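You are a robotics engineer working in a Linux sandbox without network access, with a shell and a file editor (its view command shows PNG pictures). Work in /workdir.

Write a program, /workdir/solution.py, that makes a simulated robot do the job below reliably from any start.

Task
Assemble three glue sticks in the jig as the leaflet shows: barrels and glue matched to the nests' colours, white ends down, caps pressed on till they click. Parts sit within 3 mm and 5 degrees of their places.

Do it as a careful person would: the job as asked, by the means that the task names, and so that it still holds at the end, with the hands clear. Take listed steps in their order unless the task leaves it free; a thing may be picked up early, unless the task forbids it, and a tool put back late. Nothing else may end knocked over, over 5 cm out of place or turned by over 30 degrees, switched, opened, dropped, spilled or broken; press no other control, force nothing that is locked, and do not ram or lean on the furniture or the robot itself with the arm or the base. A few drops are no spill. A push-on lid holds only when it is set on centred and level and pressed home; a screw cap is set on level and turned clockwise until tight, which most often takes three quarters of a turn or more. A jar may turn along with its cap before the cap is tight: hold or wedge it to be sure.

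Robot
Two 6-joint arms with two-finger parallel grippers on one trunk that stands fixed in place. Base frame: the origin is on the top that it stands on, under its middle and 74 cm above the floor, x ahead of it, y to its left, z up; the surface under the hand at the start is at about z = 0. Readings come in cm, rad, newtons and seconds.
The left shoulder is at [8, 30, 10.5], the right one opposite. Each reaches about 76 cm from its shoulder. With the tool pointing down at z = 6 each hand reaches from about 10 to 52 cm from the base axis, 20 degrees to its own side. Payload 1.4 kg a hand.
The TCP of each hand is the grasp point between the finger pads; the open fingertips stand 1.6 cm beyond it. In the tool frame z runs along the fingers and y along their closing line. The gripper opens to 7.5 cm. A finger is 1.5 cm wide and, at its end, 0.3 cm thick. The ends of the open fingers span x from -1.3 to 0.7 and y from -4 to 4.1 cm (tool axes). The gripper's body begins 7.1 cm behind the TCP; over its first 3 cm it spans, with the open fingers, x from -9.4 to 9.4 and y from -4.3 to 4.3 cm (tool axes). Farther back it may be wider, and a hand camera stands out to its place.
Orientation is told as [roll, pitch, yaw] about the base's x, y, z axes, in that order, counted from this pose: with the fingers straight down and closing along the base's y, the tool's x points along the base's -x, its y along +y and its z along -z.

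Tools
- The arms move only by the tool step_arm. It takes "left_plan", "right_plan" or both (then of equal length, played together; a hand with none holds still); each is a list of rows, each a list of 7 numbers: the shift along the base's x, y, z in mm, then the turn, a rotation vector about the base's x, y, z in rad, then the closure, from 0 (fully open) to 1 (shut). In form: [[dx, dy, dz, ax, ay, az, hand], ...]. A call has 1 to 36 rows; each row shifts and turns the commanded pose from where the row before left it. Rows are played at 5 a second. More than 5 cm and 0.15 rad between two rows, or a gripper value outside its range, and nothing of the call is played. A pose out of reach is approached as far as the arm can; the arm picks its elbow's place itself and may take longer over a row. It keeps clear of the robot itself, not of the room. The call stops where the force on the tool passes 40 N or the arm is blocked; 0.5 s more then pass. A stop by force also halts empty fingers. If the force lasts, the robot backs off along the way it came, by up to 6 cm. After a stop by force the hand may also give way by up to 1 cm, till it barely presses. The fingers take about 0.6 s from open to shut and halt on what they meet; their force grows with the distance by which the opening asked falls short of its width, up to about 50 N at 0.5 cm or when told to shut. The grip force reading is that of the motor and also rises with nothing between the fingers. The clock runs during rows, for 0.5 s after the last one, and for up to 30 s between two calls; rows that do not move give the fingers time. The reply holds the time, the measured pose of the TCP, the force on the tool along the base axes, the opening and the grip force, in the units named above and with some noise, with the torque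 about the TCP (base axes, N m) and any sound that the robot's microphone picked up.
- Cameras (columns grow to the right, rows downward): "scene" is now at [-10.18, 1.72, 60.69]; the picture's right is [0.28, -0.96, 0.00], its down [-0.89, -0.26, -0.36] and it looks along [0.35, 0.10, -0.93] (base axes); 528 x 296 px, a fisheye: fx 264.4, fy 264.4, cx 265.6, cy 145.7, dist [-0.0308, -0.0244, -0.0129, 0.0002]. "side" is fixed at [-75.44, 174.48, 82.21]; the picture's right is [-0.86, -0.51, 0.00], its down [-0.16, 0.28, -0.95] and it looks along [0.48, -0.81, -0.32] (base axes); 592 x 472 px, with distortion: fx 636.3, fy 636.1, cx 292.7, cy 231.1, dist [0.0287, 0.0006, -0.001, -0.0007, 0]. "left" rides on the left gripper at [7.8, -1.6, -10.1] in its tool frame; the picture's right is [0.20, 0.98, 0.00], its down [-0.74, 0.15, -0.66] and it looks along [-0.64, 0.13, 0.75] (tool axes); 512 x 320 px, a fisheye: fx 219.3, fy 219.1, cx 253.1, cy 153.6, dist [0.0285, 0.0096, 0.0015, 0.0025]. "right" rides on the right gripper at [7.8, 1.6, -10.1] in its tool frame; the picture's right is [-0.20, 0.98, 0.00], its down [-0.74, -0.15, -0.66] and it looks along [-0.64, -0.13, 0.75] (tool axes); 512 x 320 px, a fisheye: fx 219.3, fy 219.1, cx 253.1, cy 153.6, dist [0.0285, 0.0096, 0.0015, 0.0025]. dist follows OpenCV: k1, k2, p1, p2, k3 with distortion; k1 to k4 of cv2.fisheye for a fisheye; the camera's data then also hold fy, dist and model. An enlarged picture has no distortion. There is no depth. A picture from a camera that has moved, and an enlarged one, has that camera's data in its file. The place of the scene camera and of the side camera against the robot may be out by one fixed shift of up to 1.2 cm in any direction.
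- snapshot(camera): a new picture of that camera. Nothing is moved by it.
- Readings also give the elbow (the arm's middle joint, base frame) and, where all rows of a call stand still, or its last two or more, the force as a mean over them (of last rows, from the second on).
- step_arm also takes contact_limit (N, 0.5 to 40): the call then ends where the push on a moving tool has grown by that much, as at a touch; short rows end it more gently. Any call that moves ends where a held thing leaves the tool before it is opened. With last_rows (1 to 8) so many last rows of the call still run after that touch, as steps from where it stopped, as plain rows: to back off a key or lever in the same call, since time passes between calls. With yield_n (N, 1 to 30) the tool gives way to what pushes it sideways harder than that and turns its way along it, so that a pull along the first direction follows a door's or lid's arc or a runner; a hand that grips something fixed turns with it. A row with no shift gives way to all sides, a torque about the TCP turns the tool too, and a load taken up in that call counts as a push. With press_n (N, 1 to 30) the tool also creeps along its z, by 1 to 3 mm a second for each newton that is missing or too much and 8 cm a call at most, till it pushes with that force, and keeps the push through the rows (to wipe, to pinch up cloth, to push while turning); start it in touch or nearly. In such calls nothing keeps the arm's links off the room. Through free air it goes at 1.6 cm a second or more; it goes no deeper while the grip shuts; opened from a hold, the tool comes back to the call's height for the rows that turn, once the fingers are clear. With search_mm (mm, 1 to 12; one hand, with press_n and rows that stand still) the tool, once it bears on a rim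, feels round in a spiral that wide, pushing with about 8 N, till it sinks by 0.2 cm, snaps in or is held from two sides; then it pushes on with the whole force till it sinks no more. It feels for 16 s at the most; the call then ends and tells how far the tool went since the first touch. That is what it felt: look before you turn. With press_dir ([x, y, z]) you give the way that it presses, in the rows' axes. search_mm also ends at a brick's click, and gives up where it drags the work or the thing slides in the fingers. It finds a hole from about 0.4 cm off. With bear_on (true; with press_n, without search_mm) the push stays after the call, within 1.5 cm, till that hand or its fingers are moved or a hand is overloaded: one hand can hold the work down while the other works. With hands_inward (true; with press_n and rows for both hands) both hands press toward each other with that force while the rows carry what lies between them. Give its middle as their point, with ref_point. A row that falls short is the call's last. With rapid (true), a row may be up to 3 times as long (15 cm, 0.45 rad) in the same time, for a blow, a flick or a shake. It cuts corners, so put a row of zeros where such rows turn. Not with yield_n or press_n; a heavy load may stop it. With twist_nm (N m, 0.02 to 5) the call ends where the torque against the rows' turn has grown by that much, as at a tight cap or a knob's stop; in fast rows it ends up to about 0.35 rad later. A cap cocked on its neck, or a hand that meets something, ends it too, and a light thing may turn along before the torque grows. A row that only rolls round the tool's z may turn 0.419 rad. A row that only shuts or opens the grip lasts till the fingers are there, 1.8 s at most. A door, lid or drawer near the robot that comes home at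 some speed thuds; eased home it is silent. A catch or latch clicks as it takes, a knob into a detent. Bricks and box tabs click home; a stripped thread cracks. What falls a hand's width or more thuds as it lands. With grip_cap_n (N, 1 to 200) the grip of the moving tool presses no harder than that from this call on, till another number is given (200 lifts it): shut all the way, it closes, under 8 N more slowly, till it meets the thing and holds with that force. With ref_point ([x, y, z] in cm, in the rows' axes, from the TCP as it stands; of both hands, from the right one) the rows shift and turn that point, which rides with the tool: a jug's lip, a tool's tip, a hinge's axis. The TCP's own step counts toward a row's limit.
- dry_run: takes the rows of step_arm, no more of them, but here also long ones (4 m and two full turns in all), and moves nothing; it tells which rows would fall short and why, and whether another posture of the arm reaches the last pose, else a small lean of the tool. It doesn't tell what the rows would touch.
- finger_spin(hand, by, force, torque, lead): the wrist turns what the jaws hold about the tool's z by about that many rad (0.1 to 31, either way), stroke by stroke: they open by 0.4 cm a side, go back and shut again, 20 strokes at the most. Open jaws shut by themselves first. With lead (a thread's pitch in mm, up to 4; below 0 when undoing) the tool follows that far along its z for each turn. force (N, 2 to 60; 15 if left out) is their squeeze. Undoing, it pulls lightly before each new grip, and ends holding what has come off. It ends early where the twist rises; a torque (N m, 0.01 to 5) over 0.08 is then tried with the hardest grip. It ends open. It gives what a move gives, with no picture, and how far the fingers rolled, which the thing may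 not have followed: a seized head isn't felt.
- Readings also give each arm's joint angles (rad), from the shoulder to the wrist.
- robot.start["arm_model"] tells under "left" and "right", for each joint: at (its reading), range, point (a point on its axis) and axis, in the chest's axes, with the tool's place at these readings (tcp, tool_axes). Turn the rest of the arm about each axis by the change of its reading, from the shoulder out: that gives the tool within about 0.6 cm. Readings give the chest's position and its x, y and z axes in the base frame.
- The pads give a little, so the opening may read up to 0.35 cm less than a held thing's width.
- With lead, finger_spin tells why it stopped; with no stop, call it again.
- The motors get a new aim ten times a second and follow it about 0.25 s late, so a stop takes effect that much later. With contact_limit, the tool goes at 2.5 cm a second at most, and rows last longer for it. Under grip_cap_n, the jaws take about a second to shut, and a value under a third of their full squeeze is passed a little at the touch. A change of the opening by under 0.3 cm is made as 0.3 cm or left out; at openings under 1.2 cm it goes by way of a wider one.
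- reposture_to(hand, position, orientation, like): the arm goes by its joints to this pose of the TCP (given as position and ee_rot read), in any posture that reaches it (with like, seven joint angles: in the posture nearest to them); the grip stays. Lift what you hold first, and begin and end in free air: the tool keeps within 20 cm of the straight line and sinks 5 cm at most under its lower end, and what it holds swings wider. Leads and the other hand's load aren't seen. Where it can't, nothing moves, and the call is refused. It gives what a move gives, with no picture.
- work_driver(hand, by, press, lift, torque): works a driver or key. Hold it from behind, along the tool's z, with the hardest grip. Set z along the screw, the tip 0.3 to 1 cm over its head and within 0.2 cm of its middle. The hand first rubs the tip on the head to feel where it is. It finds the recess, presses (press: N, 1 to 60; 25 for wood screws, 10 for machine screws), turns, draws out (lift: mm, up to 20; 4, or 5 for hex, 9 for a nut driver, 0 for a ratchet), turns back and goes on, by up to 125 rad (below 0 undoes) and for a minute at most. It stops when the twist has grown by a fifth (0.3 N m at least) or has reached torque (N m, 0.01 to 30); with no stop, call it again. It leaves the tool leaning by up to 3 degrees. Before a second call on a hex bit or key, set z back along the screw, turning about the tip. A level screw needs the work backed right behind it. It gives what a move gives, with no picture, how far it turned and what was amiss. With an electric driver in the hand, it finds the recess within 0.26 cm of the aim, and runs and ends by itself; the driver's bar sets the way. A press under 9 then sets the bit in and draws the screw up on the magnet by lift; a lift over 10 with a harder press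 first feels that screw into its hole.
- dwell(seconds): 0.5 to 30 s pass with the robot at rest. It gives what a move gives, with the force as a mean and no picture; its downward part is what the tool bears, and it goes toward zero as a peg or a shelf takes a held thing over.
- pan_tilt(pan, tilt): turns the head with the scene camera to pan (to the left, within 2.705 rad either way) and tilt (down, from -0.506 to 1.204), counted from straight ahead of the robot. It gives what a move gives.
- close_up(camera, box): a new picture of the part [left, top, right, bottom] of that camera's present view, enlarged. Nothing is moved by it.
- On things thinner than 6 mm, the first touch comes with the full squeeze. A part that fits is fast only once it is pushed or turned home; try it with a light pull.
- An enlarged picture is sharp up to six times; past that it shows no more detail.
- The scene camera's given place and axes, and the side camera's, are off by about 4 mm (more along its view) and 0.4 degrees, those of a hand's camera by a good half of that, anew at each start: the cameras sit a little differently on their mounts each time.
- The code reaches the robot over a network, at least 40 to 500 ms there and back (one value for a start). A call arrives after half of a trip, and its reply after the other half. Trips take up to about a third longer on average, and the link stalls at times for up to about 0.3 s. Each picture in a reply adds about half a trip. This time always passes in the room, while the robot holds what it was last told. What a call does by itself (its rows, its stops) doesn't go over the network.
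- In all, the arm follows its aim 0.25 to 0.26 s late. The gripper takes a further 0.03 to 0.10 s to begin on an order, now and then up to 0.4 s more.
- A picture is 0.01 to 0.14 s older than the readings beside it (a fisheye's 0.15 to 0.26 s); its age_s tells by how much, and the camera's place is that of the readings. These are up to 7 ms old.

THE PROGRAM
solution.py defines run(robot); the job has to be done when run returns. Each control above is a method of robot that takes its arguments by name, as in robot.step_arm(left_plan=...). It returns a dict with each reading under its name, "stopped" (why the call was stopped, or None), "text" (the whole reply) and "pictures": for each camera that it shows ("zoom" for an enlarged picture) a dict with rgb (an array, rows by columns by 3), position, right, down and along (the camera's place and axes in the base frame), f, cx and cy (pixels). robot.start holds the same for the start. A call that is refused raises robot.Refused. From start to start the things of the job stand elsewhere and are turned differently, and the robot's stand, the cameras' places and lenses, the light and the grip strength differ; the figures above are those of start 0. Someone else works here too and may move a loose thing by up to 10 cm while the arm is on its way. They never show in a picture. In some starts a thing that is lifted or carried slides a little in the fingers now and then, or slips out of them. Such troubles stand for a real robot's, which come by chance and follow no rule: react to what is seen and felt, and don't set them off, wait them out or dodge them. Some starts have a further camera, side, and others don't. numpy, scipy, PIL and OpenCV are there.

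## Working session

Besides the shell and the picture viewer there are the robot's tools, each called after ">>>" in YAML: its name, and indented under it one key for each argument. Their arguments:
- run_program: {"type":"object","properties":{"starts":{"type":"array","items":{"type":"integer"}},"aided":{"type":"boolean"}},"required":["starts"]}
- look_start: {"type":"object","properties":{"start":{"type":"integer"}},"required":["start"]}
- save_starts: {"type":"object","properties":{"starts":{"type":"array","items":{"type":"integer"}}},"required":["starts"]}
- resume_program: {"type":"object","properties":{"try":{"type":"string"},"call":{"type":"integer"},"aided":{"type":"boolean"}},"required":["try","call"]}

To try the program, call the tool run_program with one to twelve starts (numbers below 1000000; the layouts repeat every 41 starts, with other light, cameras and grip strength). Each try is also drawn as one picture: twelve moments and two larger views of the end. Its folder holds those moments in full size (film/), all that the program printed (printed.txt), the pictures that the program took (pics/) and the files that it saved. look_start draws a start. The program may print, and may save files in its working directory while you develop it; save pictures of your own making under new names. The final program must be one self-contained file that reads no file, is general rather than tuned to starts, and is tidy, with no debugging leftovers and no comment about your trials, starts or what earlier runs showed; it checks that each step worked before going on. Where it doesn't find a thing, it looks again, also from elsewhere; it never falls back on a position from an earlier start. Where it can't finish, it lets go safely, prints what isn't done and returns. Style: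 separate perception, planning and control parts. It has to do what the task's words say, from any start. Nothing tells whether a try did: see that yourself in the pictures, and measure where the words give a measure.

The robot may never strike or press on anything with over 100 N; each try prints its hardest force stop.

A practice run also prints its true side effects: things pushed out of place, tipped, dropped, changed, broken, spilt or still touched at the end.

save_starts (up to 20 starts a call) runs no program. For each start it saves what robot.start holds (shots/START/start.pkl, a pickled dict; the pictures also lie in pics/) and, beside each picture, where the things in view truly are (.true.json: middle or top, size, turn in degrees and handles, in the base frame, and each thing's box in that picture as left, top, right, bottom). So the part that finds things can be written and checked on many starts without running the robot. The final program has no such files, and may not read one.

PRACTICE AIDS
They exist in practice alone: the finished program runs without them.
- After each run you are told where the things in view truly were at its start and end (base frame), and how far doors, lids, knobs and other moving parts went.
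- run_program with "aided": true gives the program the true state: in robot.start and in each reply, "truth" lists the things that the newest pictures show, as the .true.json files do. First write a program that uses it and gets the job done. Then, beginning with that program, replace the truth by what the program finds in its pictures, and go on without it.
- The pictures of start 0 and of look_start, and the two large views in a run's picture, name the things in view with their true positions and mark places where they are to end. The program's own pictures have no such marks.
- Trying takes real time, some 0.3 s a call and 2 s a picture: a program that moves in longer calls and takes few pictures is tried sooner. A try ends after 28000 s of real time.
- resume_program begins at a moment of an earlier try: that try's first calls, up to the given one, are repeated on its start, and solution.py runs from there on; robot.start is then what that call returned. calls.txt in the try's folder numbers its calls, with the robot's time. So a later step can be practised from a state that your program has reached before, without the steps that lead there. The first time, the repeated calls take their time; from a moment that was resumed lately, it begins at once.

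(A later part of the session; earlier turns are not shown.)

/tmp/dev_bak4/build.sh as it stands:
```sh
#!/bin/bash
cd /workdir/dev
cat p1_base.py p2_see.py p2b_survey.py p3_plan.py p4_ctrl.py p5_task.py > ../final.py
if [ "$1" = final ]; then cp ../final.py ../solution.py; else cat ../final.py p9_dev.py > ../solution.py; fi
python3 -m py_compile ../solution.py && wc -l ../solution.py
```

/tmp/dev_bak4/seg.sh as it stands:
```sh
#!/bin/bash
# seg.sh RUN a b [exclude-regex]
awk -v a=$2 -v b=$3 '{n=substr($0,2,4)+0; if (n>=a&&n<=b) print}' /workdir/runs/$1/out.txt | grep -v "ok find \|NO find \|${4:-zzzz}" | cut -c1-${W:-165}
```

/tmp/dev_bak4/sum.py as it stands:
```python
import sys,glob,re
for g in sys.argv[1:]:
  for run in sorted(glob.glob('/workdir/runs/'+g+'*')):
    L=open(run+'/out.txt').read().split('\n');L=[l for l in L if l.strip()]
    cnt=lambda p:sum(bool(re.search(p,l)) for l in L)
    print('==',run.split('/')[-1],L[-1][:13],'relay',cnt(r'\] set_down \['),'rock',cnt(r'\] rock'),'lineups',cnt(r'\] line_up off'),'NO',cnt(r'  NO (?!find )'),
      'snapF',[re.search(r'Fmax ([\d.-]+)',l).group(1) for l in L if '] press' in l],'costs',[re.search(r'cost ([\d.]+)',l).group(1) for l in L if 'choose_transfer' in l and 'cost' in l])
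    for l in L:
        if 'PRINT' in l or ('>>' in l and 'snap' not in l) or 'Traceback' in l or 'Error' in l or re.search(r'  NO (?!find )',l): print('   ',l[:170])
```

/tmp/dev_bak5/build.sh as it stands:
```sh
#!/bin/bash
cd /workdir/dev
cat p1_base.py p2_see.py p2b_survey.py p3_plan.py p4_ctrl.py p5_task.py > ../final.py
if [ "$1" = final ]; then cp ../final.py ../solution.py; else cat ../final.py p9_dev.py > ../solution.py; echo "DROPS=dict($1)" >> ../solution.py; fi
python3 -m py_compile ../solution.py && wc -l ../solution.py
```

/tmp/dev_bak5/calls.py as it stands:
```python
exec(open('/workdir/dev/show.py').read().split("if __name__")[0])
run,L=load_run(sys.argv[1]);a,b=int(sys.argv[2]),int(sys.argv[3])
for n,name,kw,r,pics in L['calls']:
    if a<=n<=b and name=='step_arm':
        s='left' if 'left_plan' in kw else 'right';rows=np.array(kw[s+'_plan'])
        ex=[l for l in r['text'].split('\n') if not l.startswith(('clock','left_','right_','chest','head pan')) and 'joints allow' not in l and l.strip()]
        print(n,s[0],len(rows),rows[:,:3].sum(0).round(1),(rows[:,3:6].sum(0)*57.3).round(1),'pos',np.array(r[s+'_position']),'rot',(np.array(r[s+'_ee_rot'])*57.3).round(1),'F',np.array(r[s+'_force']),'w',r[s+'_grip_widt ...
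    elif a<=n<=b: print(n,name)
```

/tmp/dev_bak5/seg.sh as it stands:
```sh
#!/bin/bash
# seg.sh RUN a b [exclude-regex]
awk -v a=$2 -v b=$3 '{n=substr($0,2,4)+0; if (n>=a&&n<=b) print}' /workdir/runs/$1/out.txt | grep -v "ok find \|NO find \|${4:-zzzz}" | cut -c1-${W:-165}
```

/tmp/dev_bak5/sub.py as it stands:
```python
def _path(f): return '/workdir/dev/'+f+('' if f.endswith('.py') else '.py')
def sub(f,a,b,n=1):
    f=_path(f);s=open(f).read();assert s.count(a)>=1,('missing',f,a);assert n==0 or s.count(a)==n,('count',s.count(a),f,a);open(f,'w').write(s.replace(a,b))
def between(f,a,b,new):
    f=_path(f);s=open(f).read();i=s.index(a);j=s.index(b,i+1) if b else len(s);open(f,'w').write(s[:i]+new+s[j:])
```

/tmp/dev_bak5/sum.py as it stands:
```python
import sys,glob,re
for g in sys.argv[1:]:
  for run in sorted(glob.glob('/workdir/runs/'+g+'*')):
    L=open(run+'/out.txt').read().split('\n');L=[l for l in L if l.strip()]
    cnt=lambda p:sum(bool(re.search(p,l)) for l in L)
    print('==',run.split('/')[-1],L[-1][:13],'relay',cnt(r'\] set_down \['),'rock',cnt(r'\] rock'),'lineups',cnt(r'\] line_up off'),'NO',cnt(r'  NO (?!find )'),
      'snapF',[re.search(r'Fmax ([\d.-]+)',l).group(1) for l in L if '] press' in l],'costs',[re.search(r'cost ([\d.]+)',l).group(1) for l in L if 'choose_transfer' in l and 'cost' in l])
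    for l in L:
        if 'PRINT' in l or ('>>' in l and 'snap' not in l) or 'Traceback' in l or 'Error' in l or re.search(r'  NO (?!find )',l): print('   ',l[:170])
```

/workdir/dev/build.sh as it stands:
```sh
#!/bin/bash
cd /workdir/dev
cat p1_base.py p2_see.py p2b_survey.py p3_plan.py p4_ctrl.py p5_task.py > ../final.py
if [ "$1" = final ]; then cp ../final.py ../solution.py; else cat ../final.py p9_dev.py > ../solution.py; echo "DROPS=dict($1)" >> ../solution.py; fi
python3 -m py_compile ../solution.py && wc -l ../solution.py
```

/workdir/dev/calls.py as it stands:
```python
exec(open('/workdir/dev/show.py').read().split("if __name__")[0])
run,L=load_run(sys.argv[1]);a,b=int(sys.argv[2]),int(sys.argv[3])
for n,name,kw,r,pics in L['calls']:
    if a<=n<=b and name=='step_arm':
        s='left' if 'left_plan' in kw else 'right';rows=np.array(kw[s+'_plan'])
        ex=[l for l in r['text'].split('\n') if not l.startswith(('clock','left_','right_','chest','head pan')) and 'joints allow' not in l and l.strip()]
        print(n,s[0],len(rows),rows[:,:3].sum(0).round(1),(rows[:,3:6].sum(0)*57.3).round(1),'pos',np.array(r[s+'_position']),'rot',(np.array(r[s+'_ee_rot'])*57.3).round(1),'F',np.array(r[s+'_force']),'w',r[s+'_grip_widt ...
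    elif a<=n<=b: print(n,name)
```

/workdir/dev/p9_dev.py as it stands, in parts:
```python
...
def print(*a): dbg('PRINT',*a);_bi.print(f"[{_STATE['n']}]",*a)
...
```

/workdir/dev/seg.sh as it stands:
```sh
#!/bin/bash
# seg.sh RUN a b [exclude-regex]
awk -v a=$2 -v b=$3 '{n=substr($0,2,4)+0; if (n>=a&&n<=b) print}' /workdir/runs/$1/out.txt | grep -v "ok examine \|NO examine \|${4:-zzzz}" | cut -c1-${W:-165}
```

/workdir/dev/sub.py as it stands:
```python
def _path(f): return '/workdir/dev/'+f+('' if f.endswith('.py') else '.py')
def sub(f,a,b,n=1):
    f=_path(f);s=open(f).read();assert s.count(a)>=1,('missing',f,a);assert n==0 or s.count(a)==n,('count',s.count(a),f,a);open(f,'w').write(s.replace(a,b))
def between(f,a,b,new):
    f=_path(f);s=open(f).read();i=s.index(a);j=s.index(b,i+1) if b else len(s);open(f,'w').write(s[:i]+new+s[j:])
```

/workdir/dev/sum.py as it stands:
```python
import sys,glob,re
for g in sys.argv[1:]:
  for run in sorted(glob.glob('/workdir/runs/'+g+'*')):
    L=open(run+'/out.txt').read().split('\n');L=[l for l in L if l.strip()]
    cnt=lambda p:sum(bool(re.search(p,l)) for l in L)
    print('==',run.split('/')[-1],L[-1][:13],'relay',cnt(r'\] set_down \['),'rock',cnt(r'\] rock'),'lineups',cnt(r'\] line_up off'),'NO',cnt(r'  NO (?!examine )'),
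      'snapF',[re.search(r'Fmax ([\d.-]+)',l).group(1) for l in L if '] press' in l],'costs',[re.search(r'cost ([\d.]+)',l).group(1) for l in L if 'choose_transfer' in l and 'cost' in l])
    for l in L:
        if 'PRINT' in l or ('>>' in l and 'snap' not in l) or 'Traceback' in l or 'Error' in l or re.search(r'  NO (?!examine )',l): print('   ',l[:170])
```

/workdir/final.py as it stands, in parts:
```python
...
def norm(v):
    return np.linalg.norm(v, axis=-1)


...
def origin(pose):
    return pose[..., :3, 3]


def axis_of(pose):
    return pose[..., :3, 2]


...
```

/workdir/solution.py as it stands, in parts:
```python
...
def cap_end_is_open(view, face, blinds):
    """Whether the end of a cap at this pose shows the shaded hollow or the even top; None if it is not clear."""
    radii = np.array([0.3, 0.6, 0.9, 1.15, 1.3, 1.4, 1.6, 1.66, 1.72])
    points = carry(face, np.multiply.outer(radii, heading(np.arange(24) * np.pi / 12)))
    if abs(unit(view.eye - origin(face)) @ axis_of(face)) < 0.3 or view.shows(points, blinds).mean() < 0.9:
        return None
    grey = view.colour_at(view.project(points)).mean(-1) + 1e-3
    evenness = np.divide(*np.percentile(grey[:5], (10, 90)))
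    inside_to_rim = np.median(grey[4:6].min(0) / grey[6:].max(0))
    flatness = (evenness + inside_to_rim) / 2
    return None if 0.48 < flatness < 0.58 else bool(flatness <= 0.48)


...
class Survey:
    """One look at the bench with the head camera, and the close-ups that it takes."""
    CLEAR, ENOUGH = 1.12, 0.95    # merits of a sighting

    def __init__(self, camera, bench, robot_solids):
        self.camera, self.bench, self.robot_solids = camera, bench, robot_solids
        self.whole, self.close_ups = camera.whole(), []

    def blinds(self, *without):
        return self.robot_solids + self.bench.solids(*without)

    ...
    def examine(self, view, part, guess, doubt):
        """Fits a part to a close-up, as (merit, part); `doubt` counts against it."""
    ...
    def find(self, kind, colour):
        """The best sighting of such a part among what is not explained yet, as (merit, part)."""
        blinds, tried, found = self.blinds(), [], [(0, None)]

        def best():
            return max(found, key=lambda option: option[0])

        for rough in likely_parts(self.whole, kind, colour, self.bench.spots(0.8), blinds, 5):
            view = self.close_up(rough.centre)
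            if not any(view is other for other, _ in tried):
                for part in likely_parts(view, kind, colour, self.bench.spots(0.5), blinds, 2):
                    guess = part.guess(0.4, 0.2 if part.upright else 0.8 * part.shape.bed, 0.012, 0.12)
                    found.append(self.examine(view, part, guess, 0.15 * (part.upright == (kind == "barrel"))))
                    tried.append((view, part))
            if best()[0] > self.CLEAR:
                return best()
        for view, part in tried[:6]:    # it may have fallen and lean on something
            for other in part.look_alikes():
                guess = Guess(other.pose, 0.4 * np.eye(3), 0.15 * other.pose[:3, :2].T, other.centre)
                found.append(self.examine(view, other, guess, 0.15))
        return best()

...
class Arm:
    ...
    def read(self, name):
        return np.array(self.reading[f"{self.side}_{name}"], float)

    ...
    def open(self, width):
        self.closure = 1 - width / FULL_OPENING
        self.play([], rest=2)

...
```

View /workdir/view/m.png

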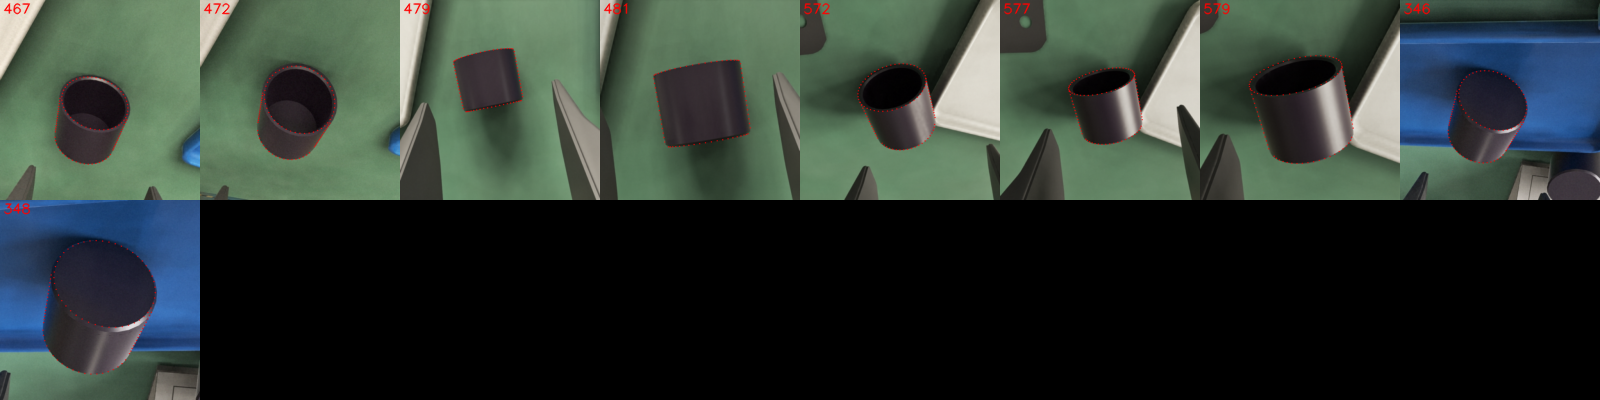

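```bash
cd /workdir; cat > /tmp/ed.py <<'EOF'
exec(open('/workdir/dev/sub.py').read())
sub('p2_see','''    flatness = (evenness + inside_to_rim) / 2
    return None if 0.48 < flatness < 0.58 else bool(flatness <= 0.48)''','''    flatness = 0.35 * evenness + 0.65 * inside_to_rim
    return None if 0.5 < flatness < 0.57 else bool(flatness <= 0.5)''')
sub('p2b_survey','found.append(self.examine(view, other, guess, 0.15))','found.append(self.examine(view, other, guess, 0.1))')
sub('p2b_survey','CLEAR, ENOUGH = 1.12, 0.95','CLEAR, ENOUGH = 1.12, 0.85')
EOF
python3 /tmp/ed.py && dev/build.sh; tail -1 solution.py; df -h /workdir | tail -1; du -sh runs
```

```text
2052 ../solution.py
DROPS=dict()
/dev/vda        252G  3.5G   78G   5% /
1.7G	runs
```

>>> run_program:
  starts: [100,101,103,104,107,108,109,110,112,114]
  aided: true

```text
start 100: the program ran to its end; ended at 467 s after 383 calls; force stops 0; side effects: none; picture: runs/022_start100/film.png
truly, at the start (base frame, cm): yellow stick barrel middle [28.9, 32.5, 2.6], turned -90.0 degrees; yellow glue core middle [14.8, -11.3, 4.8], turned -68.0 degrees; purple stick barrel middle [28.9, 45.5, 2.6], turned -90.0 degrees; purple glue core middle [17.0, -16.9, 4.8], turned -68.0 degrees; blue stick barrel middle [28.9, 39.0, 2.6], turned -90.0 degrees; blue glue core middle [12.6, -5.7, 4.8], turned -68.0 degrees; jumbo stick cap middle [31.5, -18.9, 1.9], turned -82.0 degrees; jumbo stick cap middle [32.3, -24.9, 1.9], turned -82.0 degrees; jumbo stick cap middle [33.2, -30.8, 1.9], turned -82.0 degrees; stick cap tray middle [32.3, -24.9, 0.6], turned -82.0 degrees; leaflet middle [55.0, 18.9, 13.3], turned -98.0 degrees; glue core tray middle [14.8, -11.3, 0.6], turned -68.0 degrees
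truly, at the end (base frame, cm): yellow stick barrel middle [28.0, 17.6, 6.4], turned -155.0 degrees; yellow glue core middle [28.0, 17.5, 7.8], turned -12.0 degrees; purple stick barrel middle [28.0, 10.0, 6.4], turned -89.0 degrees; purple glue core middle [28.0, 10.0, 7.8], turned -29.0 degrees; blue stick barrel middle [28.0, 2.5, 6.4], turned -146.0 degrees; blue glue core middle [28.0, 2.5, 7.8], turned -50.0 degrees; jumbo stick cap middle [28.0, 17.6, 11.5], turned -18.0 degrees; jumbo stick cap middle [28.0, 10.0, 11.5], turned 7.0 degrees; jumbo stick cap middle [28.0, 2.5, 11.5], turned 8.0 degrees
[383] All three glue sticks are assembled.

start 101: the program ran to its end; ended at 628 s after 438 calls; force stops 0; side effects: none; picture: runs/022_start101/film.png
truly, at the start (base frame, cm): yellow stick barrel middle [28.9, 42.5, 2.6], turned -90.0 degrees; yellow glue core middle [13.7, -5.5, 4.8], turned -108.0 degrees; purple stick barrel middle [28.9, 55.5, 2.6], turned -90.0 degrees; purple glue core middle [11.8, -11.2, 4.8], turned -108.0 degrees; blue stick barrel middle [28.9, 49.0, 2.6], turned -90.0 degrees; blue glue core middle [15.5, 0.2, 4.8], turned -108.0 degrees; jumbo stick cap middle [33.0, -4.3, 1.9], turned -79.0 degrees; jumbo stick cap middle [34.1, -10.2, 1.9], turned -79.0 degrees; jumbo stick cap middle [35.2, -16.1, 1.9], turned -79.0 degrees; stick cap tray middle [34.1, -10.2, 0.6], turned -79.0 degrees; glue core tray middle [13.7, -5.5, 0.6], turned -108.0 degrees
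truly, at the end (base frame, cm): yellow stick barrel middle [28.0, 27.5, 6.4], turned -145.0 degrees; yellow glue core middle [28.0, 27.6, 7.8], turned -33.0 degrees; purple stick barrel middle [27.9, 20.0, 6.4], turned -149.0 degrees; purple glue core middle [28.0, 20.0, 7.8], turned -32.0 degrees; blue stick barrel middle [27.9, 12.5, 6.4], turned -27.0 degrees; blue glue core middle [27.9, 12.5, 7.8], turned -49.0 degrees; jumbo stick cap middle [27.9, 12.5, 11.5], turned -79.0 degrees; jumbo stick cap middle [27.9, 20.0, 11.5], turned -79.0 degrees; jumbo stick cap middle [28.0, 27.5, 11.5], turned -79.0 degrees
[438] All three glue sticks are assembled.

start 103: the program ran to its end; ended at 688 s after 498 calls; force stops 0; side effects: none; picture: runs/022_start103/film.png
truly, at the start (base frame, cm): yellow stick barrel middle [28.9, 2.5, 2.6], turned -90.0 degrees; yellow glue core middle [17.1, -49.6, 4.8], turned -115.0 degrees; purple stick barrel middle [28.9, 15.5, 2.6], turned -90.0 degrees; purple glue core middle [14.5, -55.1, 4.8], turned -115.0 degrees; blue stick barrel middle [28.9, 9.0, 2.6], turned -90.0 degrees; blue glue core middle [19.7, -44.2, 4.8], turned -115.0 degrees; jumbo stick cap middle [30.5, -38.9, 1.9], turned -90.0 degrees; jumbo stick cap middle [30.6, -44.9, 1.9], turned -90.0 degrees; jumbo stick cap middle [30.6, -50.9, 1.9], turned -90.0 degrees; leaflet middle [52.1, -17.8, 13.3], turned -88.0 degrees; stick cap tray middle [30.6, -44.9, 0.6], turned -90.0 degrees; glue core tray middle [17.1, -49.6, 0.6], turned -115.0 degrees
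truly, at the end (base frame, cm): yellow stick barrel middle [28.0, -12.5, 6.4], turned -120.0 degrees; yellow glue core middle [28.1, -12.5, 7.8], turned -4.0 degrees; purple stick barrel middle [28.0, -20.0, 6.4], turned -153.0 degrees; purple glue core middle [28.0, -20.1, 7.8], turned 22.0 degrees; blue stick barrel middle [28.0, -27.5, 6.4], turned -150.0 degrees; blue glue core middle [28.1, -27.5, 7.8], turned -23.0 degrees; jumbo stick cap middle [28.0, -20.0, 11.5], turned -25.0 degrees; jumbo stick cap middle [28.0, -27.5, 11.5], turned -39.0 degrees; jumbo stick cap middle [28.0, -12.5, 11.5], turned -18.0 degrees
[125] Setback: the left arm was stopped on its way: stopped in row 12 (left hand): the held thing left the tool; the commanded pose is now the measured one
[498] All three glue sticks are assembled.

start 104: the program ran to its end; ended at 516 s after 428 calls; force stops 0; side effects: none; picture: runs/022_start104/film.png
truly, at the start (base frame, cm): yellow stick barrel middle [28.9, 32.5, 2.6], turned -90.0 degrees; yellow glue core middle [20.7, -22.4, 4.8], turned -120.0 degrees; purple stick barrel middle [28.9, 45.5, 2.6], turned -90.0 degrees; purple glue core middle [17.7, -27.6, 4.8], turned -120.0 degrees; blue stick barrel middle [28.9, 39.0, 2.6], turned -90.0 degrees; blue glue core middle [23.7, -17.2, 4.8], turned -120.0 degrees; jumbo stick cap middle [38.8, -12.4, 1.9], turned -74.0 degrees; jumbo stick cap middle [40.4, -18.2, 1.9], turned -74.0 degrees; jumbo stick cap middle [42.1, -24.0, 1.9], turned -74.0 degrees; stick cap tray middle [40.4, -18.2, 0.6], turned -74.0 degrees; leaflet middle [53.5, 17.6, 13.3], turned -85.0 degrees; glue core tray middle [20.7, -22.4, 0.6], turned -120.0 degrees
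truly, at the end (base frame, cm): yellow stick barrel middle [28.0, 17.5, 6.4], turned -176.0 degrees; yellow glue core middle [28.0, 17.4, 7.8], turned -61.0 degrees; purple stick barrel middle [28.0, 10.0, 6.4], turned -90.0 degrees; purple glue core middle [28.0, 10.0, 7.8], turned -51.0 degrees; blue stick barrel middle [28.0, 2.5, 6.4], turned -121.0 degrees; blue glue core middle [27.9, 2.5, 7.8], turned -82.0 degrees; jumbo stick cap middle [28.0, 2.5, 11.5], turned -85.0 degrees; jumbo stick cap middle [28.0, 10.0, 11.5], turned 16.0 degrees; jumbo stick cap middle [28.0, 17.5, 11.5], turned -53.0 degrees
[69] Setback: the fingers do not get hold of the purple barrel
[428] All three glue sticks are assembled.

start 107: the program ran to its end; ended at 597 s after 458 calls; force stops 0; side effects: none; picture: runs/022_start107/film.png
truly, at the start (base frame, cm): yellow stick barrel middle [28.9, 32.5, 2.6], turned -90.0 degrees; yellow glue core middle [15.5, -12.0, 4.8], turned -120.0 degrees; purple stick barrel middle [28.9, 45.5, 2.6], turned -90.0 degrees; purple glue core middle [12.5, -17.2, 4.8], turned -120.0 degrees; blue stick barrel middle [28.9, 39.0, 2.6], turned -90.0 degrees; blue glue core middle [18.5, -6.8, 4.8], turned -120.0 degrees; jumbo stick cap middle [39.1, -15.0, 1.9], turned -120.0 degrees; jumbo stick cap middle [36.1, -20.2, 1.9], turned -120.0 degrees; jumbo stick cap middle [33.0, -25.4, 1.9], turned -120.0 degrees; leaflet middle [50.2, 15.2, 13.3], turned -85.0 degrees; stick cap tray middle [36.1, -20.2, 0.6], turned -120.0 degrees; glue core tray middle [15.5, -12.0, 0.6], turned -120.0 degrees
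truly, at the end (base frame, cm): yellow stick barrel middle [28.0, 17.5, 6.4], turned -147.0 degrees; yellow glue core middle [27.9, 17.5, 7.8], turned -69.0 degrees; purple stick barrel middle [27.9, 10.0, 6.4], turned -110.0 degrees; purple glue core middle [27.9, 10.0, 7.8], turned -50.0 degrees; blue stick barrel middle [28.0, 2.4, 6.4], turned -134.0 degrees; blue glue core middle [28.1, 2.4, 7.8], turned -70.0 degrees; jumbo stick cap middle [28.0, 2.4, 11.5], turned -80.0 degrees; jumbo stick cap middle [27.9, 10.0, 11.5], turned -159.0 degrees; jumbo stick cap middle [28.0, 17.5, 11.5], turned -140.0 degrees
[458] All three glue sticks are assembled.

start 108: the program ran to its end; ended at 553 s after 425 calls; force stops 0; side effects: none; picture: runs/022_start108/film.png
truly, at the start (base frame, cm): yellow stick barrel middle [28.9, 32.5, 2.6], turned -90.0 degrees; yellow glue core middle [11.7, -5.3, 4.8], turned -81.0 degrees; purple stick barrel middle [28.9, 45.5, 2.6], turned -90.0 degrees; purple glue core middle [12.6, -11.2, 4.8], turned -81.0 degrees; blue stick barrel middle [28.9, 39.0, 2.6], turned -90.0 degrees; blue glue core middle [10.8, 0.6, 4.8], turned -81.0 degrees; jumbo stick cap middle [46.9, -11.1, 1.9], turned -75.0 degrees; jumbo stick cap middle [48.5, -16.9, 1.9], turned -75.0 degrees; jumbo stick cap middle [50.1, -22.7, 1.9], turned -75.0 degrees; leaflet middle [56.7, 21.0, 13.3], turned -92.0 degrees; stick cap tray middle [48.5, -16.9, 0.6], turned -75.0 degrees; glue core tray middle [11.7, -5.3, 0.6], turned -81.0 degrees
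truly, at the end (base frame, cm): yellow stick barrel middle [28.0, 17.5, 6.4], turned -153.0 degrees; yellow glue core middle [28.0, 17.4, 7.8], turned -12.0 degrees; purple stick barrel middle [28.0, 10.0, 6.4], turned -97.0 degrees; purple glue core middle [28.0, 10.1, 7.8], turned -43.0 degrees; blue stick barrel middle [28.0, 2.5, 6.4], turned -145.0 degrees; blue glue core middle [28.0, 2.4, 7.8], turned -11.0 degrees; jumbo stick cap middle [28.0, 17.5, 11.5], turned -137.0 degrees; jumbo stick cap middle [28.0, 10.0, 11.5], turned 10.0 degrees; jumbo stick cap middle [28.0, 2.5, 11.5], turned 6.0 degrees
[425] All three glue sticks are assembled.

start 109: the program ran to its end; ended at 893 s after 751 calls; force stops 0; side effects: none; picture: runs/022_start109/film.png
truly, at the start (base frame, cm): yellow stick barrel middle [28.9, 32.5, 2.6], turned -90.0 degrees; yellow glue core middle [14.4, -11.4, 4.8], turned -73.0 degrees; purple stick barrel middle [28.9, 45.5, 2.6], turned -90.0 degrees; purple glue core middle [16.1, -17.1, 4.8], turned -73.0 degrees; blue stick barrel middle [28.9, 39.0, 2.6], turned -90.0 degrees; blue glue core middle [12.6, -5.6, 4.8], turned -73.0 degrees; jumbo stick cap middle [28.6, -18.5, 1.9], turned -68.0 degrees; jumbo stick cap middle [30.8, -24.1, 1.9], turned -68.0 degrees; jumbo stick cap middle [33.1, -29.7, 1.9], turned -68.0 degrees; stick cap tray middle [30.8, -24.1, 0.6], turned -68.0 degrees; leaflet middle [54.7, 17.3, 13.3], turned -95.0 degrees; glue core tray middle [14.4, -11.4, 0.6], turned -73.0 degrees
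truly, at the end (base frame, cm): yellow stick barrel middle [28.0, 17.5, 6.4], turned -157.0 degrees; yellow glue core middle [28.0, 17.5, 7.8], turned -24.0 degrees; purple stick barrel middle [28.0, 10.1, 6.4], turned -110.0 degrees; purple glue core middle [28.1, 10.1, 7.8], turned -111.0 degrees; blue stick barrel middle [28.1, 2.5, 6.4], turned 96.0 degrees; blue glue core middle [28.1, 2.5, 7.8], turned -52.0 degrees; jumbo stick cap middle [28.0, 10.1, 11.5], turned -67.0 degrees; jumbo stick cap middle [28.0, 17.5, 11.5], turned -15.0 degrees; jumbo stick cap middle [28.1, 2.5, 11.5], turned 12.0 degrees
[36] Setback: the blue barrel has slipped out of the fingers
[479] Setback: the cap has not gone home
[523] Setback: the cap has not snapped on
[568] Setback: the cap has not snapped on
[614] Setback: the cap has not snapped on
[658] Setback: the cap has not snapped on
[701] Setback: the cap has not snapped on
[746] Setback: the cap has not snapped on
[751] Not done: the cap of the yellow stick.

start 110: the program ran to its end; ended at 633 s after 448 calls; force stops 0; side effects: none; picture: runs/022_start110/film.png
truly, at the start (base frame, cm): yellow stick barrel middle [28.9, 17.5, 2.6], turned -90.0 degrees; yellow glue core middle [20.0, -29.7, 4.8], turned -79.0 degrees; purple stick barrel middle [28.9, 30.5, 2.6], turned -90.0 degrees; purple glue core middle [21.2, -35.6, 4.8], turned -79.0 degrees; blue stick barrel middle [28.9, 24.0, 2.6], turned -90.0 degrees; blue glue core middle [18.9, -23.8, 4.8], turned -79.0 degrees; jumbo stick cap middle [40.6, -32.9, 1.9], turned -123.0 degrees; jumbo stick cap middle [37.3, -37.9, 1.9], turned -123.0 degrees; jumbo stick cap middle [34.0, -42.9, 1.9], turned -123.0 degrees; stick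 cap tray middle [37.3, -37.9, 0.6], turned -123.0 degrees; glue core tray middle [20.0, -29.7, 0.6], turned -79.0 degrees; leaflet middle [56.7, -3.8, 13.3], turned -92.0 degrees
truly, at the end (base frame, cm): yellow stick barrel middle [28.0, 2.5, 6.4], turned -152.0 degrees; yellow glue core middle [28.0, 2.5, 7.8], turned 23.0 degrees; purple stick barrel middle [28.0, -5.0, 6.4], turned -151.0 degrees; purple glue core middle [27.9, -5.0, 7.8], turned 47.0 degrees; blue stick barrel middle [28.0, -12.5, 6.4], turned -150.0 degrees; jumbo stick cap middle [28.0, -12.5, 11.5], turned -93.0 degrees; jumbo stick cap middle [28.0, -5.0, 11.5], turned -94.0 degrees; jumbo stick cap middle [28.0, 2.5, 11.5], turned -63.0 degrees
[256] Setback: the right arm was stopped on its way: stopped in row 18 (right hand): the held thing left the tool; the commanded pose is now the measured one
[448] All three glue sticks are assembled.

start 112: the program ran to its end; ended at 591 s after 388 calls; force stops 0; side effects: none; picture: runs/022_start112/film.png
truly, at the start (base frame, cm): yellow stick barrel middle [28.9, 32.5, 2.6], turned -90.0 degrees; yellow glue core middle [17.0, -13.6, 4.8], turned -99.0 degrees; purple stick barrel middle [28.9, 45.5, 2.6], turned -90.0 degrees; purple glue core middle [16.0, -19.5, 4.8], turned -99.0 degrees; blue stick barrel middle [28.9, 39.0, 2.6], turned -90.0 degrees; blue glue core middle [18.0, -7.7, 4.8], turned -99.0 degrees; jumbo stick cap middle [31.0, -13.0, 1.9], turned -54.0 degrees; jumbo stick cap middle [34.5, -17.9, 1.9], turned -54.0 degrees; jumbo stick cap middle [38.0, -22.7, 1.9], turned -54.0 degrees; stick cap tray middle [34.5, -17.9, 0.6], turned -54.0 degrees; leaflet middle [56.1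, 17.4, 13.3], turned -85.0 degrees; glue core tray middle [17.0, -13.6, 0.6], turned -99.0 degrees
truly, at the end (base frame, cm): yellow stick barrel middle [28.0, 17.6, 6.4], turned -150.0 degrees; yellow glue core middle [28.0, 17.6, 7.8], turned -61.0 degrees; purple stick barrel middle [28.0, 10.0, 6.4], turned -93.0 degrees; purple glue core middle [28.0, 10.0, 7.8], turned -26.0 degrees; blue stick barrel middle [28.0, 2.5, 6.4], turned -145.0 degrees; blue glue core middle [28.0, 2.4, 7.8], turned -69.0 degrees; jumbo stick cap middle [28.0, 10.0, 11.5], turned -24.0 degrees; jumbo stick cap middle [28.0, 17.6, 11.5], turned -31.0 degrees; jumbo stick cap middle [28.0, 2.5, 11.5], turned 5.0 degrees
[388] All three glue sticks are assembled.

start 114: the program ran to its end; ended at 652 s after 490 calls; force stops 0; side effects: none; picture: runs/022_start114/film.png
truly, at the start (base frame, cm): yellow stick barrel middle [28.9, 32.5, 2.6], turned -90.0 degrees; yellow glue core middle [17.0, -8.3, 4.8], turned -102.0 degrees; purple stick barrel middle [28.9, 45.5, 2.6], turned -90.0 degrees; purple glue core middle [15.8, -14.1, 4.8], turned -102.0 degrees; blue stick barrel middle [28.9, 39.0, 2.6], turned -90.0 degrees; blue glue core middle [18.2, -2.4, 4.8], turned -102.0 degrees; jumbo stick cap middle [39.2, -12.6, 1.9], turned -107.0 degrees; jumbo stick cap middle [37.5, -18.3, 1.9], turned -107.0 degrees; jumbo stick cap middle [35.7, -24.1, 1.9], turned -107.0 degrees; leaflet middle [52.8, 18.1, 13.3], turned -77.0 degrees; stick cap tray middle [37.5, -18.3, 0.6], turned -107.0 degrees; glue core tray middle [17.0, -8.3, 0.6], turned -102.0 degrees
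truly, at the end (base frame, cm): yellow stick barrel middle [28.0, 17.5, 6.4], turned -89.0 degrees; yellow glue core middle [28.0, 17.5, 7.8], turned -58.0 degrees; purple stick barrel middle [28.0, 9.9, 6.4], turned -116.0 degrees; purple glue core middle [28.0, 9.9, 7.8], turned -41.0 degrees; blue stick barrel middle [28.0, 2.5, 6.4], turned -123.0 degrees; blue glue core middle [28.1, 2.4, 7.8], turned -71.0 degrees; jumbo stick cap middle [28.0, 2.5, 11.5], turned -77.0 degrees; jumbo stick cap middle [28.0, 9.9, 11.5], turned -67.0 degrees; jumbo stick cap middle [28.0, 17.5, 11.5], turned -146.0 degrees
[98] Setback: the fingers do not get hold of the purple barrel
[490] All three glue sticks are assembled.
```

```bash
cd /workdir; python3 dev/sum.py 022 | grep -v "PRINT Setback: the cap has not snapped\|All three" | cut -c1-190; W=190 dev/seg.sh 022_start109 460 525 'settle\|measure_grip' | head -24
```

```text
== 022_start100 [ 383   467]  relay 0 rock 0 lineups 9 NO 0 snapF ['23.3', '20.8', '28.1'] costs ['2.9', '3.5', '3.2', '0.1', '0.2', '0.1', '1.0', '2.2', '2.1']
== 022_start101 [ 438   628]  relay 2 rock 1 lineups 9 NO 0 snapF ['17.7', '22.3', '20.5'] costs ['1.4', '1.1', '1.7', '2.3', '4.2', '0.1', '0.4', '0.2', '0.9', '0.9', '2.2']
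== 022_start103 [ 498   688]  relay 1 rock 3 lineups 9 NO 1 snapF ['16.9', '26.0', '16.9'] costs ['2.9', '2.2', '3.2', '1.0', '0.0', '0.2', '0.3', '0.2', '0.7', '0.6', '0.7']
    [ 125   209]    >> step_arm heard: thud | stopped in row 12 (left hand): the held thing left the tool; the commanded pose is now the measured one
    [ 125   209] PRINT Setback: the left arm was stopped on its way: stopped in row 12 (left hand): the held thing left the tool; the commanded pose is now the measured one
    [ 129   214]   NO seen_in_seat barrel yellow like 0.00 sup 0.13 n 26 d [-0.09  0.04 -0.7 ] 0.4deg centre [ 28.55 -12.14   5.7 ] tilt 0.4 true [37.5, 0.7, 1.7] 90
== 022_start104 [ 428   516]  relay 0 rock 0 lineups 9 NO 1 snapF ['21.2', '25.4', '17.4'] costs ['4.0', '3.6', '3.7', '4.0', '0.2', '1.6', '0.1', '0.9', '2.0', '3.7']
    [  69   120] PRINT Setback: the fingers do not get hold of the purple barrel
    [  73   126]   NO seen_in_seat barrel purple like 0.00 sup 0.07 n 14 d [-0.02  0.02 -0.13] 0.4deg centre [28.88  9.66  6.27] tilt 0.4 true [28.9, 45.5, 2.6] 91
== 022_start107 [ 458   597]  relay 2 rock 2 lineups 9 NO 0 snapF ['22.1', '22.7', '17.6'] costs ['1.3', '1.9', '3.0', '1.4', '2.2', '0.2', '0.3', '0.2', '0.8', '2.3', '3.1']
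== 022_start108 [ 425   553]  relay 0 rock 0 lineups 9 NO 0 snapF ['19.4', '23.7', '17.5'] costs ['2.6', '3.2', '3.1', '0.5', '0.2', '0.1', '1.0', '2.0', '2.3']
== 022_start109 [ 751   893]  relay 1 rock 2 lineups 9 NO 3 snapF ['17.4', '19.8', '15.2', '32.4', '33.2', '35.6', '34.1', '32.2', '34.5', '31.3', '31.3', '32.2', '32.2', '28.6', '31.1'] cos
    [  36    86]    >> step_arm stopped in row 5 (left hand): the held thing left the tool; the commanded pose is now the measured one
    [  36    86] PRINT Setback: the blue barrel has slipped out of the fingers
    [  40    92]   NO seen_in_seat barrel blue like 0.00 sup 0.09 n 18 d [-0.07 -0.01 -0.5 ] 0.4deg centre [28.56  2.58  5.9 ] tilt 0.4 true [30.0, 38.8, 2.7] 90
    [ 281   405]   NO measure_grip core yellow like 0.30 sup 0.31 n 37 d [ 0.02 -0.07 -0.26] 1.9deg centre [28.71 16.98 19.29] tilt 0.8 true [27.9, 16.8, 16.1] 4
    [ 282   405]   NO measure_grip core yellow like 0.54 sup 0.44 n 76 d [-0.76  0.32 -2.38] 4.1deg centre [27.53 17.59 17.15] tilt 5.6 true [27.9, 16.8, 16.1] 3
    [ 479   611] PRINT Setback: the cap has not gone home
    [ 751   893] PRINT Not done: the cap of the yellow stick.
== 022_start110 [ 448   633]  relay 0 rock 1 lineups 9 NO 3 snapF ['17.7', '23.7', '24.7'] costs ['2.7', '2.9', '2.9', '0.2', '0.5', '0.3', '7.1', '0.8', '0.8', '1.1']
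    [ 252   370]   NO measure_grip core yellow like 0.27 sup 0.33 n 42 d [-0.43  0.14 -0.29] 1.8deg centre [ 19.29 -29.78   9.94] tilt 3.0 true [19.8, -29.8, 6.5] 0
    [ 253   370]   NO measure_grip core yellow like 0.70 sup 0.41 n 68 d [-0.67  0.25 -3.11] 0.3deg centre [ 18.96 -29.57   7.12] tilt 2.3 true [19.8, -29.8, 6.5] 0
    [ 256   379]    >> step_arm heard: thud | stopped in row 18 (right hand): the held thing left the tool; the commanded pose is now the measured one
    [ 256   379] PRINT Setback: the right arm was stopped on its way: stopped in row 18 (right hand): the held thing left the tool; the commanded pose is now the measured one
    [ 257   382]    >> step_arm heard: thud
    [ 259   382]   NO seen_in_seat core yellow like 0.54 sup 0.48 n 25 d [ 0.   -0.    0.05] 0.1deg centre [27.94  2.1   7.85] tilt 0.1 true [33.2, 10.8, 1.2] 90
== 022_start112 [ 388   591]  relay 0 rock 1 lineups 9 NO 0 snapF ['22.5', '14.9', '15.3'] costs ['2.7', '3.3', '3.1', '0.2', '0.3', '0.2', '0.9', '1.2', '2.3']
== 022_start114 [ 490   652]  relay 2 rock 1 lineups 9 NO 1 snapF ['21.0', '22.8', '16.6'] costs ['1.6', '2.7', '3.2', '1.5', '3.1', '2.7', '0.1', '0.2', '0.1', '0.9', '2.0', '3.1']
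    [  98   187] PRINT Setback: the fingers do not get hold of the purple barrel
    [ 102   193]   NO seen_in_seat barrel purple like 0.00 sup 0.10 n 20 d [-0.08 -0.02 -0.57] 0.4deg centre [27.97 10.05  5.83] tilt 0.4 true [28.9, 45.5, 2.6] 91
[ 463   591] line_up off [-0.02  0.22  1.09] tilt 1.2 shift [0.04 0.05 0.12] in_tool [ 0.96 -0.17  1.68]
[ 469   596] lower cap insert short 0.06 off [-0.07  0.08  0.06] F [0.9 3.8 2.9]
[ 473   600]    >> step_arm heard: snap
[ 475   603] press True foot [28.76 17.62 10.05] Fmax 15.2 F [1.2 1.6 0.6]
[ 478   606]   ok seen_in_seat cap None like 0.50 sup 0.68 n 52 d [0.16 0.41 1.14] 1.0deg centre [28.9  18.04 12.76] tilt 1.0 true [28.0, 17.4, 11.5] 0
[ 479   611] PRINT Setback: the cap has not gone home
[ 483   613]   ok seen_in_seat cap None like 0.79 sup 0.85 n 68 d [ 0.06 -0.03 -0.2 ] 0.7deg centre [28.79 17.58 11.3 ] tilt 0.7 true [28.0, 17.4, 11.5] 0
[ 483   613] check_seat cap yellow
[ 484   613] survey leaflet [46.23 18.53 -4.51] spots 18 cap [28.8 17.6 11.3]
[ 484   613] choose_transfer cap [28.79 17.58 11.3 ] left cost 0.2 stage None
[ 487   618]   ok sight cap None like 0.90 sup 0.95 n 81 d [-0.18 -0.06 -0.02] 0.4deg centre [28.61 17.51 11.28] tilt 0.9 true [28.0, 17.4, 11.5] 0
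[ 489   619]   ok sight cap None like 0.92 sup 0.94 n 77 d [-0.04 -0.06  0.05] 0.1deg centre [28.57 17.45 11.33] tilt 0.8 true [28.0, 17.4, 11.5] 0
[ 506   638] press False foot [28.33 17.57  9.41] Fmax 32.4 F [0.3 0.1 0.4]
[ 521   652] press False foot [28.49 17.67  9.26] Fmax 33.2 F [-2.7  0.4 -0.6]
[ 523   654] PRINT Setback: the cap has not snapped on
```

```bash
cd /workdir; W=190 dev/seg.sh 022_start104 58 69 ; python3 dev/calls.py 022_start104 64 69 | cut -c1-170;  W=190 dev/seg.sh 022_start114 88 98 ; python3 dev/calls.py 022_start114 93 98 | cut -c1-170; python3 dev/multi.py 400 3 022_start109:478:seen_in_seat 022_start109:463:find_mouth 022_start104:64:sight
```

```text
[  58   104] survey leaflet [45.09 16.94  4.59] spots 21 yellow barrel [29.8 32.1  2.6]; purple barrel [30.  45.3  2.3]; yellow core [ 21.7 -22.7   4.7]; purple core [ 18.7 -28.    4.7]; blu
[  58   104] choose_transfer purple barrel [30.01 45.3   2.31] left cost 3.6 stage None
[  61   110]   ok sight barrel purple like 0.91 sup 0.87 n 199 d [-0.85  0.26  0.42] 1.2deg centre [29.16 45.57  2.62] tilt 91.4 true [28.9, 45.5, 2.6] 91
[  62   111]     settle 1 calls, off mm [-0.87 -0.66 -0.61] 0.3deg
[  63   111]   ok sight barrel purple like 0.91 sup 0.84 n 192 d [-0.09  0.    0.03] 0.1deg centre [29.07 45.57  2.65] tilt 91.5 true [28.9, 45.5, 2.6] 91
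[  66   115]     settle 2 calls, off mm [0.06 0.22 0.17] 0.4deg
[  69   120] take raised the fingers do not get hold of the purple barrel
[  69   120] PRINT Setback: the fingers do not get hold of the purple barrel
64 l 5 [ -1.4   0.4 -37.7] [ 0.3 19.4  0. ] pos [28.38 46.05  4.03] rot [ 0.9 26.1  1.1] F [-0.1  0.7  0.1] w 5.04 
65 l 1 [  1.5  -3.  -11.2] [-0. -0.  0.] pos [28.46 45.87  3.22] rot [ 1.  26.2  1.1] F [1.1 0.8 0.5] w 5.04 
66 l 1 [ 0.7 -1.2 -3.1] [-0. -0. -0.] pos [28.54 45.77  2.93] rot [ 1.  26.3  1.1] F [1.1 0.6 0.7] w 5.04 
67 l 5 [0. 0. 0.] [0. 0. 0.] pos [28.51 45.6   2.75] rot [ 0.8 26.5  0.9] F [0.1 0.2 0.7] w 3.93 
68 l 2 [0. 0. 0.] [0. 0. 0.] pos [28.52 45.61  2.74] rot [ 0.8 26.5  0.9] F [0.  0.8 0.7] w 5.04 
69 l 5 [ 1.7  1.7 52.3] [  0.1 -19.7   0.5] pos [28.69 45.79  7.83] rot [1.1 7.4 1.4] F [ 0.2  0.6 -0.8] w 5.04 
[  89   176]   ok sight barrel purple like 0.80 sup 0.82 n 186 d [-0.61  0.27  0.4 ] 0.6deg centre [28.45 46.1   2.56] tilt 90.7 true [28.9, 45.5, 2.6] 91
[  91   178]     settle 2 calls, off mm [ 0.26 -0.17 -0.03] 0.8deg
[  92   178]   ok sight barrel purple like 0.82 sup 0.82 n 188 d [-0.02 -0.06  0.01] 0.1deg centre [28.43 46.03  2.56] tilt 90.8 true [28.9, 45.5, 2.6] 91
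[  95   182]     settle 2 calls, off mm [-0.4  -0.66  0.33] 0.5deg
[  98   187] take raised the fingers do not get hold of the purple barrel
[  98   187] PRINT Setback: the fingers do not get hold of the purple barrel
93 l 5 [ -2.6  -1.9 -41.5] [ 0.2 19.3  0.4] pos [28.72 46.16  3.59] rot [-0.6 22.9  0.7] F [-3.1 -1.3 -1. ] w 4.97 
94 l 1 [  0.4  -1.5 -11.3] [-0. -0.  0.] pos [28.83 46.11  2.63] rot [-0.6 23.   0.7] F [0.8 0.1 1. ] w 4.97 
95 l 1 [-0.7 -1.  -1.7] [-0.  0.  0.] pos [28.72 45.94  2.49] rot [-0.7 23.2  0.6] F [0.2 0.9 0.4] w 4.97 
96 l 5 [0. 0. 0.] [0. 0. 0.] pos [28.73 45.83  2.47] rot [-1.1 23.1  0.7] F [ 1.7  0.8 -0.4] w 3.96 
97 l 2 [0. 0. 0.] [0. 0. 0.] pos [28.72 45.83  2.46] rot [-1.1 23.1  0.8] F [0.6 0.  0.4] w 4.97 
98 l 5 [ 2.7  3.2 53.7] [  1.  -19.9  -0.4] pos [28.96 46.13  7.69] rot [0.2 4.  0.6] F [ 1.   0.4 -0.3] w 4.97 
```

```bash
cd /workdir; cat > /tmp/t.py <<'EOF'
import pickle,glob,collections
for run in sorted(glob.glob('/workdir/runs/022*')):
    L=pickle.load(open(run+'/log.pkl','rb'));o=[]
    for n,name,kw,r,p in L['calls']:
        if kw.get('grip_cap_n'): s='left' if 'left_plan' in kw else 'right';o.append(f"{r[s+'_grip_width']:.2f}/{r[s+'_grasp_force']:.0f}")
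    print(run[-3:],' '.join(o))
EOF
python3 /tmp/t.py; W=190 dev/seg.sh 022_start104 74 85 | grep -v survey; python3 dev/multi.py 500 3 022_start109:478:seen_in_seat 022_start104:63:sight 022_start114:92:sight
```

```text
100 3.15/22 3.17/21 3.17/21 2.29/15 2.30/15 2.29/15 3.46/32 3.47/33 3.46/32
101 3.15/21 3.15/20 3.15/21 3.15/26 3.15/26 2.33/15 2.30/16 2.30/16 3.45/32 3.48/31 3.45/31
103 3.46/21 3.15/21 3.15/21 3.22/21 3.11/22 2.27/16 2.31/16 2.27/16 3.46/33 3.43/33 3.46/33
104 3.15/26 3.93/26 3.15/25 3.15/26 2.31/15 2.28/15 2.31/16 3.45/30 3.45/29 3.39/30
107 3.15/25 3.15/24 3.15/24 3.15/24 3.15/24 2.30/15 2.30/14 2.30/15 3.47/28 3.45/29 3.47/29
108 3.15/22 3.42/22 3.15/22 2.29/16 2.31/14 2.31/15 3.46/33 3.44/32 3.44/33
109 3.16/23 3.16/21 3.22/22 3.16/23 3.16/23 2.32/17 2.30/16 2.28/18 3.46/28 3.38/28 3.48/27 3.42/28 3.42/29 3.40/28 3.42/28 3.46/28 3.42/28
110 3.13/25 3.13/24 3.13/26 2.32/15 2.29/14 2.32/15 2.32/15 3.48/30 3.48/30 3.42/30
112 3.15/21 3.15/21 3.15/22 2.31/14 2.31/16 2.31/16 3.44/32 3.44/32 3.44/32
114 3.15/23 3.16/22 3.96/23 3.15/22 3.17/22 3.15/23 2.29/16 2.31/15 2.31/15 3.46/28 3.47/27 3.46/29
[  77   126] choose_transfer yellow barrel [29.81 32.08  2.58] left cost 3.7 stage None
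[  80   136]   ok sight barrel yellow like 1.00 sup 0.90 n 206 d [-0.34  0.39 -0.04] 0.7deg centre [29.47 32.47  2.48] tilt 90.9 true [28.9, 32.5, 2.6] 91
[  81   137]     settle 1 calls, off mm [-0.24 -0.84 -1.41] 0.5deg
[  82   137]   ok sight barrel yellow like 1.00 sup 0.88 n 200 d [-0.05  0.06  0.01] 0.1deg centre [29.42 32.53  2.48] tilt 90.9 true [28.9, 32.5, 2.6] 91
[  84   140]     settle 1 calls, off mm [ 0.31 -0.46  1.8 ] 0.3deg
```

View /workdir/view/m.png

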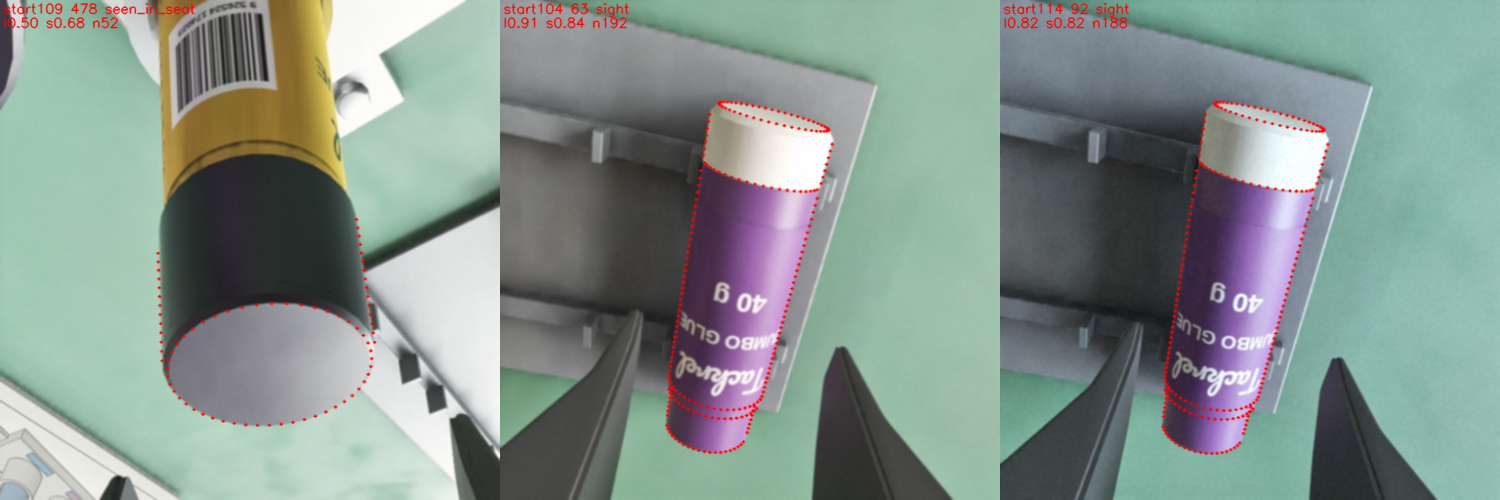

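```bash
cd /workdir; cat > /tmp/t.py <<'EOF'
exec(open('/workdir/dev/t_plan.py').read().split("if __name__")[0])
import re
np.set_printoptions(precision=2)
rows=[]
for run in sorted(glob.glob('/workdir/runs/02[12]*')+glob.glob('/workdir/runs/017*')):
    L=pickle.load(open(run+'/log.pkl','rb'));calls=L['calls']
    for i,(n,name,kw,r,p) in enumerate(calls):
        if kw.get('grip_cap_n')==25:
            s='left' if 'left_plan' in kw else 'right';w=r[s+'_grip_width']
            sg=[f for f in L['fits'] if f['who']=='sight' and f['pic'][0]<n][-1];P=sg['result']['pose']
            if abs(P[2,3]-2.6)>0.6 or abs(P[2,2])>0.2: continue
            mg=[f for f in L['fits'] if f['who']=='measure_grip' and n<f['pic'][0]<n+4]
            if not mg: print(run[-8:],n,w,'no measure');continue
            f=mg[0];hand_o=f['guess'][1];S=f['result']['pose'];G=f['guess'][0]
            loc=lambda M:np.r_[(hand_o-origin(M))@axis_of(M),norm(np.cross(hand_o-origin(M),axis_of(M)))]
            rows.append((w,run[-8:],s,round(r[s+'_ee_rot'][1]*57.3),loc(G),loc(S),r[s+'_position'][2]))
for r in sorted(rows,key=lambda r:-r[0])[:22]: print(*r)
EOF
python3 /tmp/t.py
```

```text
start104 67 3.93 no measure
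start109 35 3.16 no measure
start114 96 3.96 no measure
3.46 start103 left 19 [5.2  0.58] [5.38 0.35] 2.71
3.42 start108 left 22 [5.2  0.52] [5.22 0.44] 2.2
3.22 start109 left -8 [4.4  0.67] [4.21 0.58] 3.02
3.18 1_start3 left 25 [4.4  0.52] [4.31 0.56] 3.12
3.17 start100 left 27 [4.4  0.52] [4.29 0.56] 3.18
3.17 start100 left 27 [4.4  0.52] [4.32 0.62] 3.08
3.17 start114 left 23 [5.2  0.52] [5.17 0.55] 2.54
3.16 _start10 left 28 [5.2  0.52] [5.17 0.46] 3.28
3.16 _start10 left 27 [4.4  0.52] [4.32 0.41] 3.08
3.16 _start10 left 28 [4.4  0.52] [4.23 0.4 ] 3.1
3.16 _start10 left 28 [5.2  0.52] [5.2  0.49] 3.27
3.16 _start10 left 27 [4.4  0.52] [4.37 0.6 ] 3.25
3.16 start109 left 28 [5.2  0.52] [5.14 0.58] 3.41
3.16 start109 left 28 [4.4  0.52] [4.27 0.36] 3.14
3.15 7_start3 left 25 [4.4  0.52] [4.4  0.41] 2.94
3.15 7_start3 left 25 [4.4  0.52] [4.42 0.34] 2.83
3.15 7_start3 left 26 [4.4  0.52] [4.37 0.4 ] 2.82
3.15 _start23 left 25 [5.2  0.52] [5.43 0.46] 2.93
3.15 _start23 left 25 [5.2  0.52] [5.21 0.58] 2.97
3.15 _start23 left 26 [4.4  0.52] [4.42 0.55] 3.09
3.15 1_start3 left 26 [4.4  0.52] [4.31 0.37] 2.94
3.15 1_start3 left 26 [4.4  0.52] [4.45 0.56] 3.07
```

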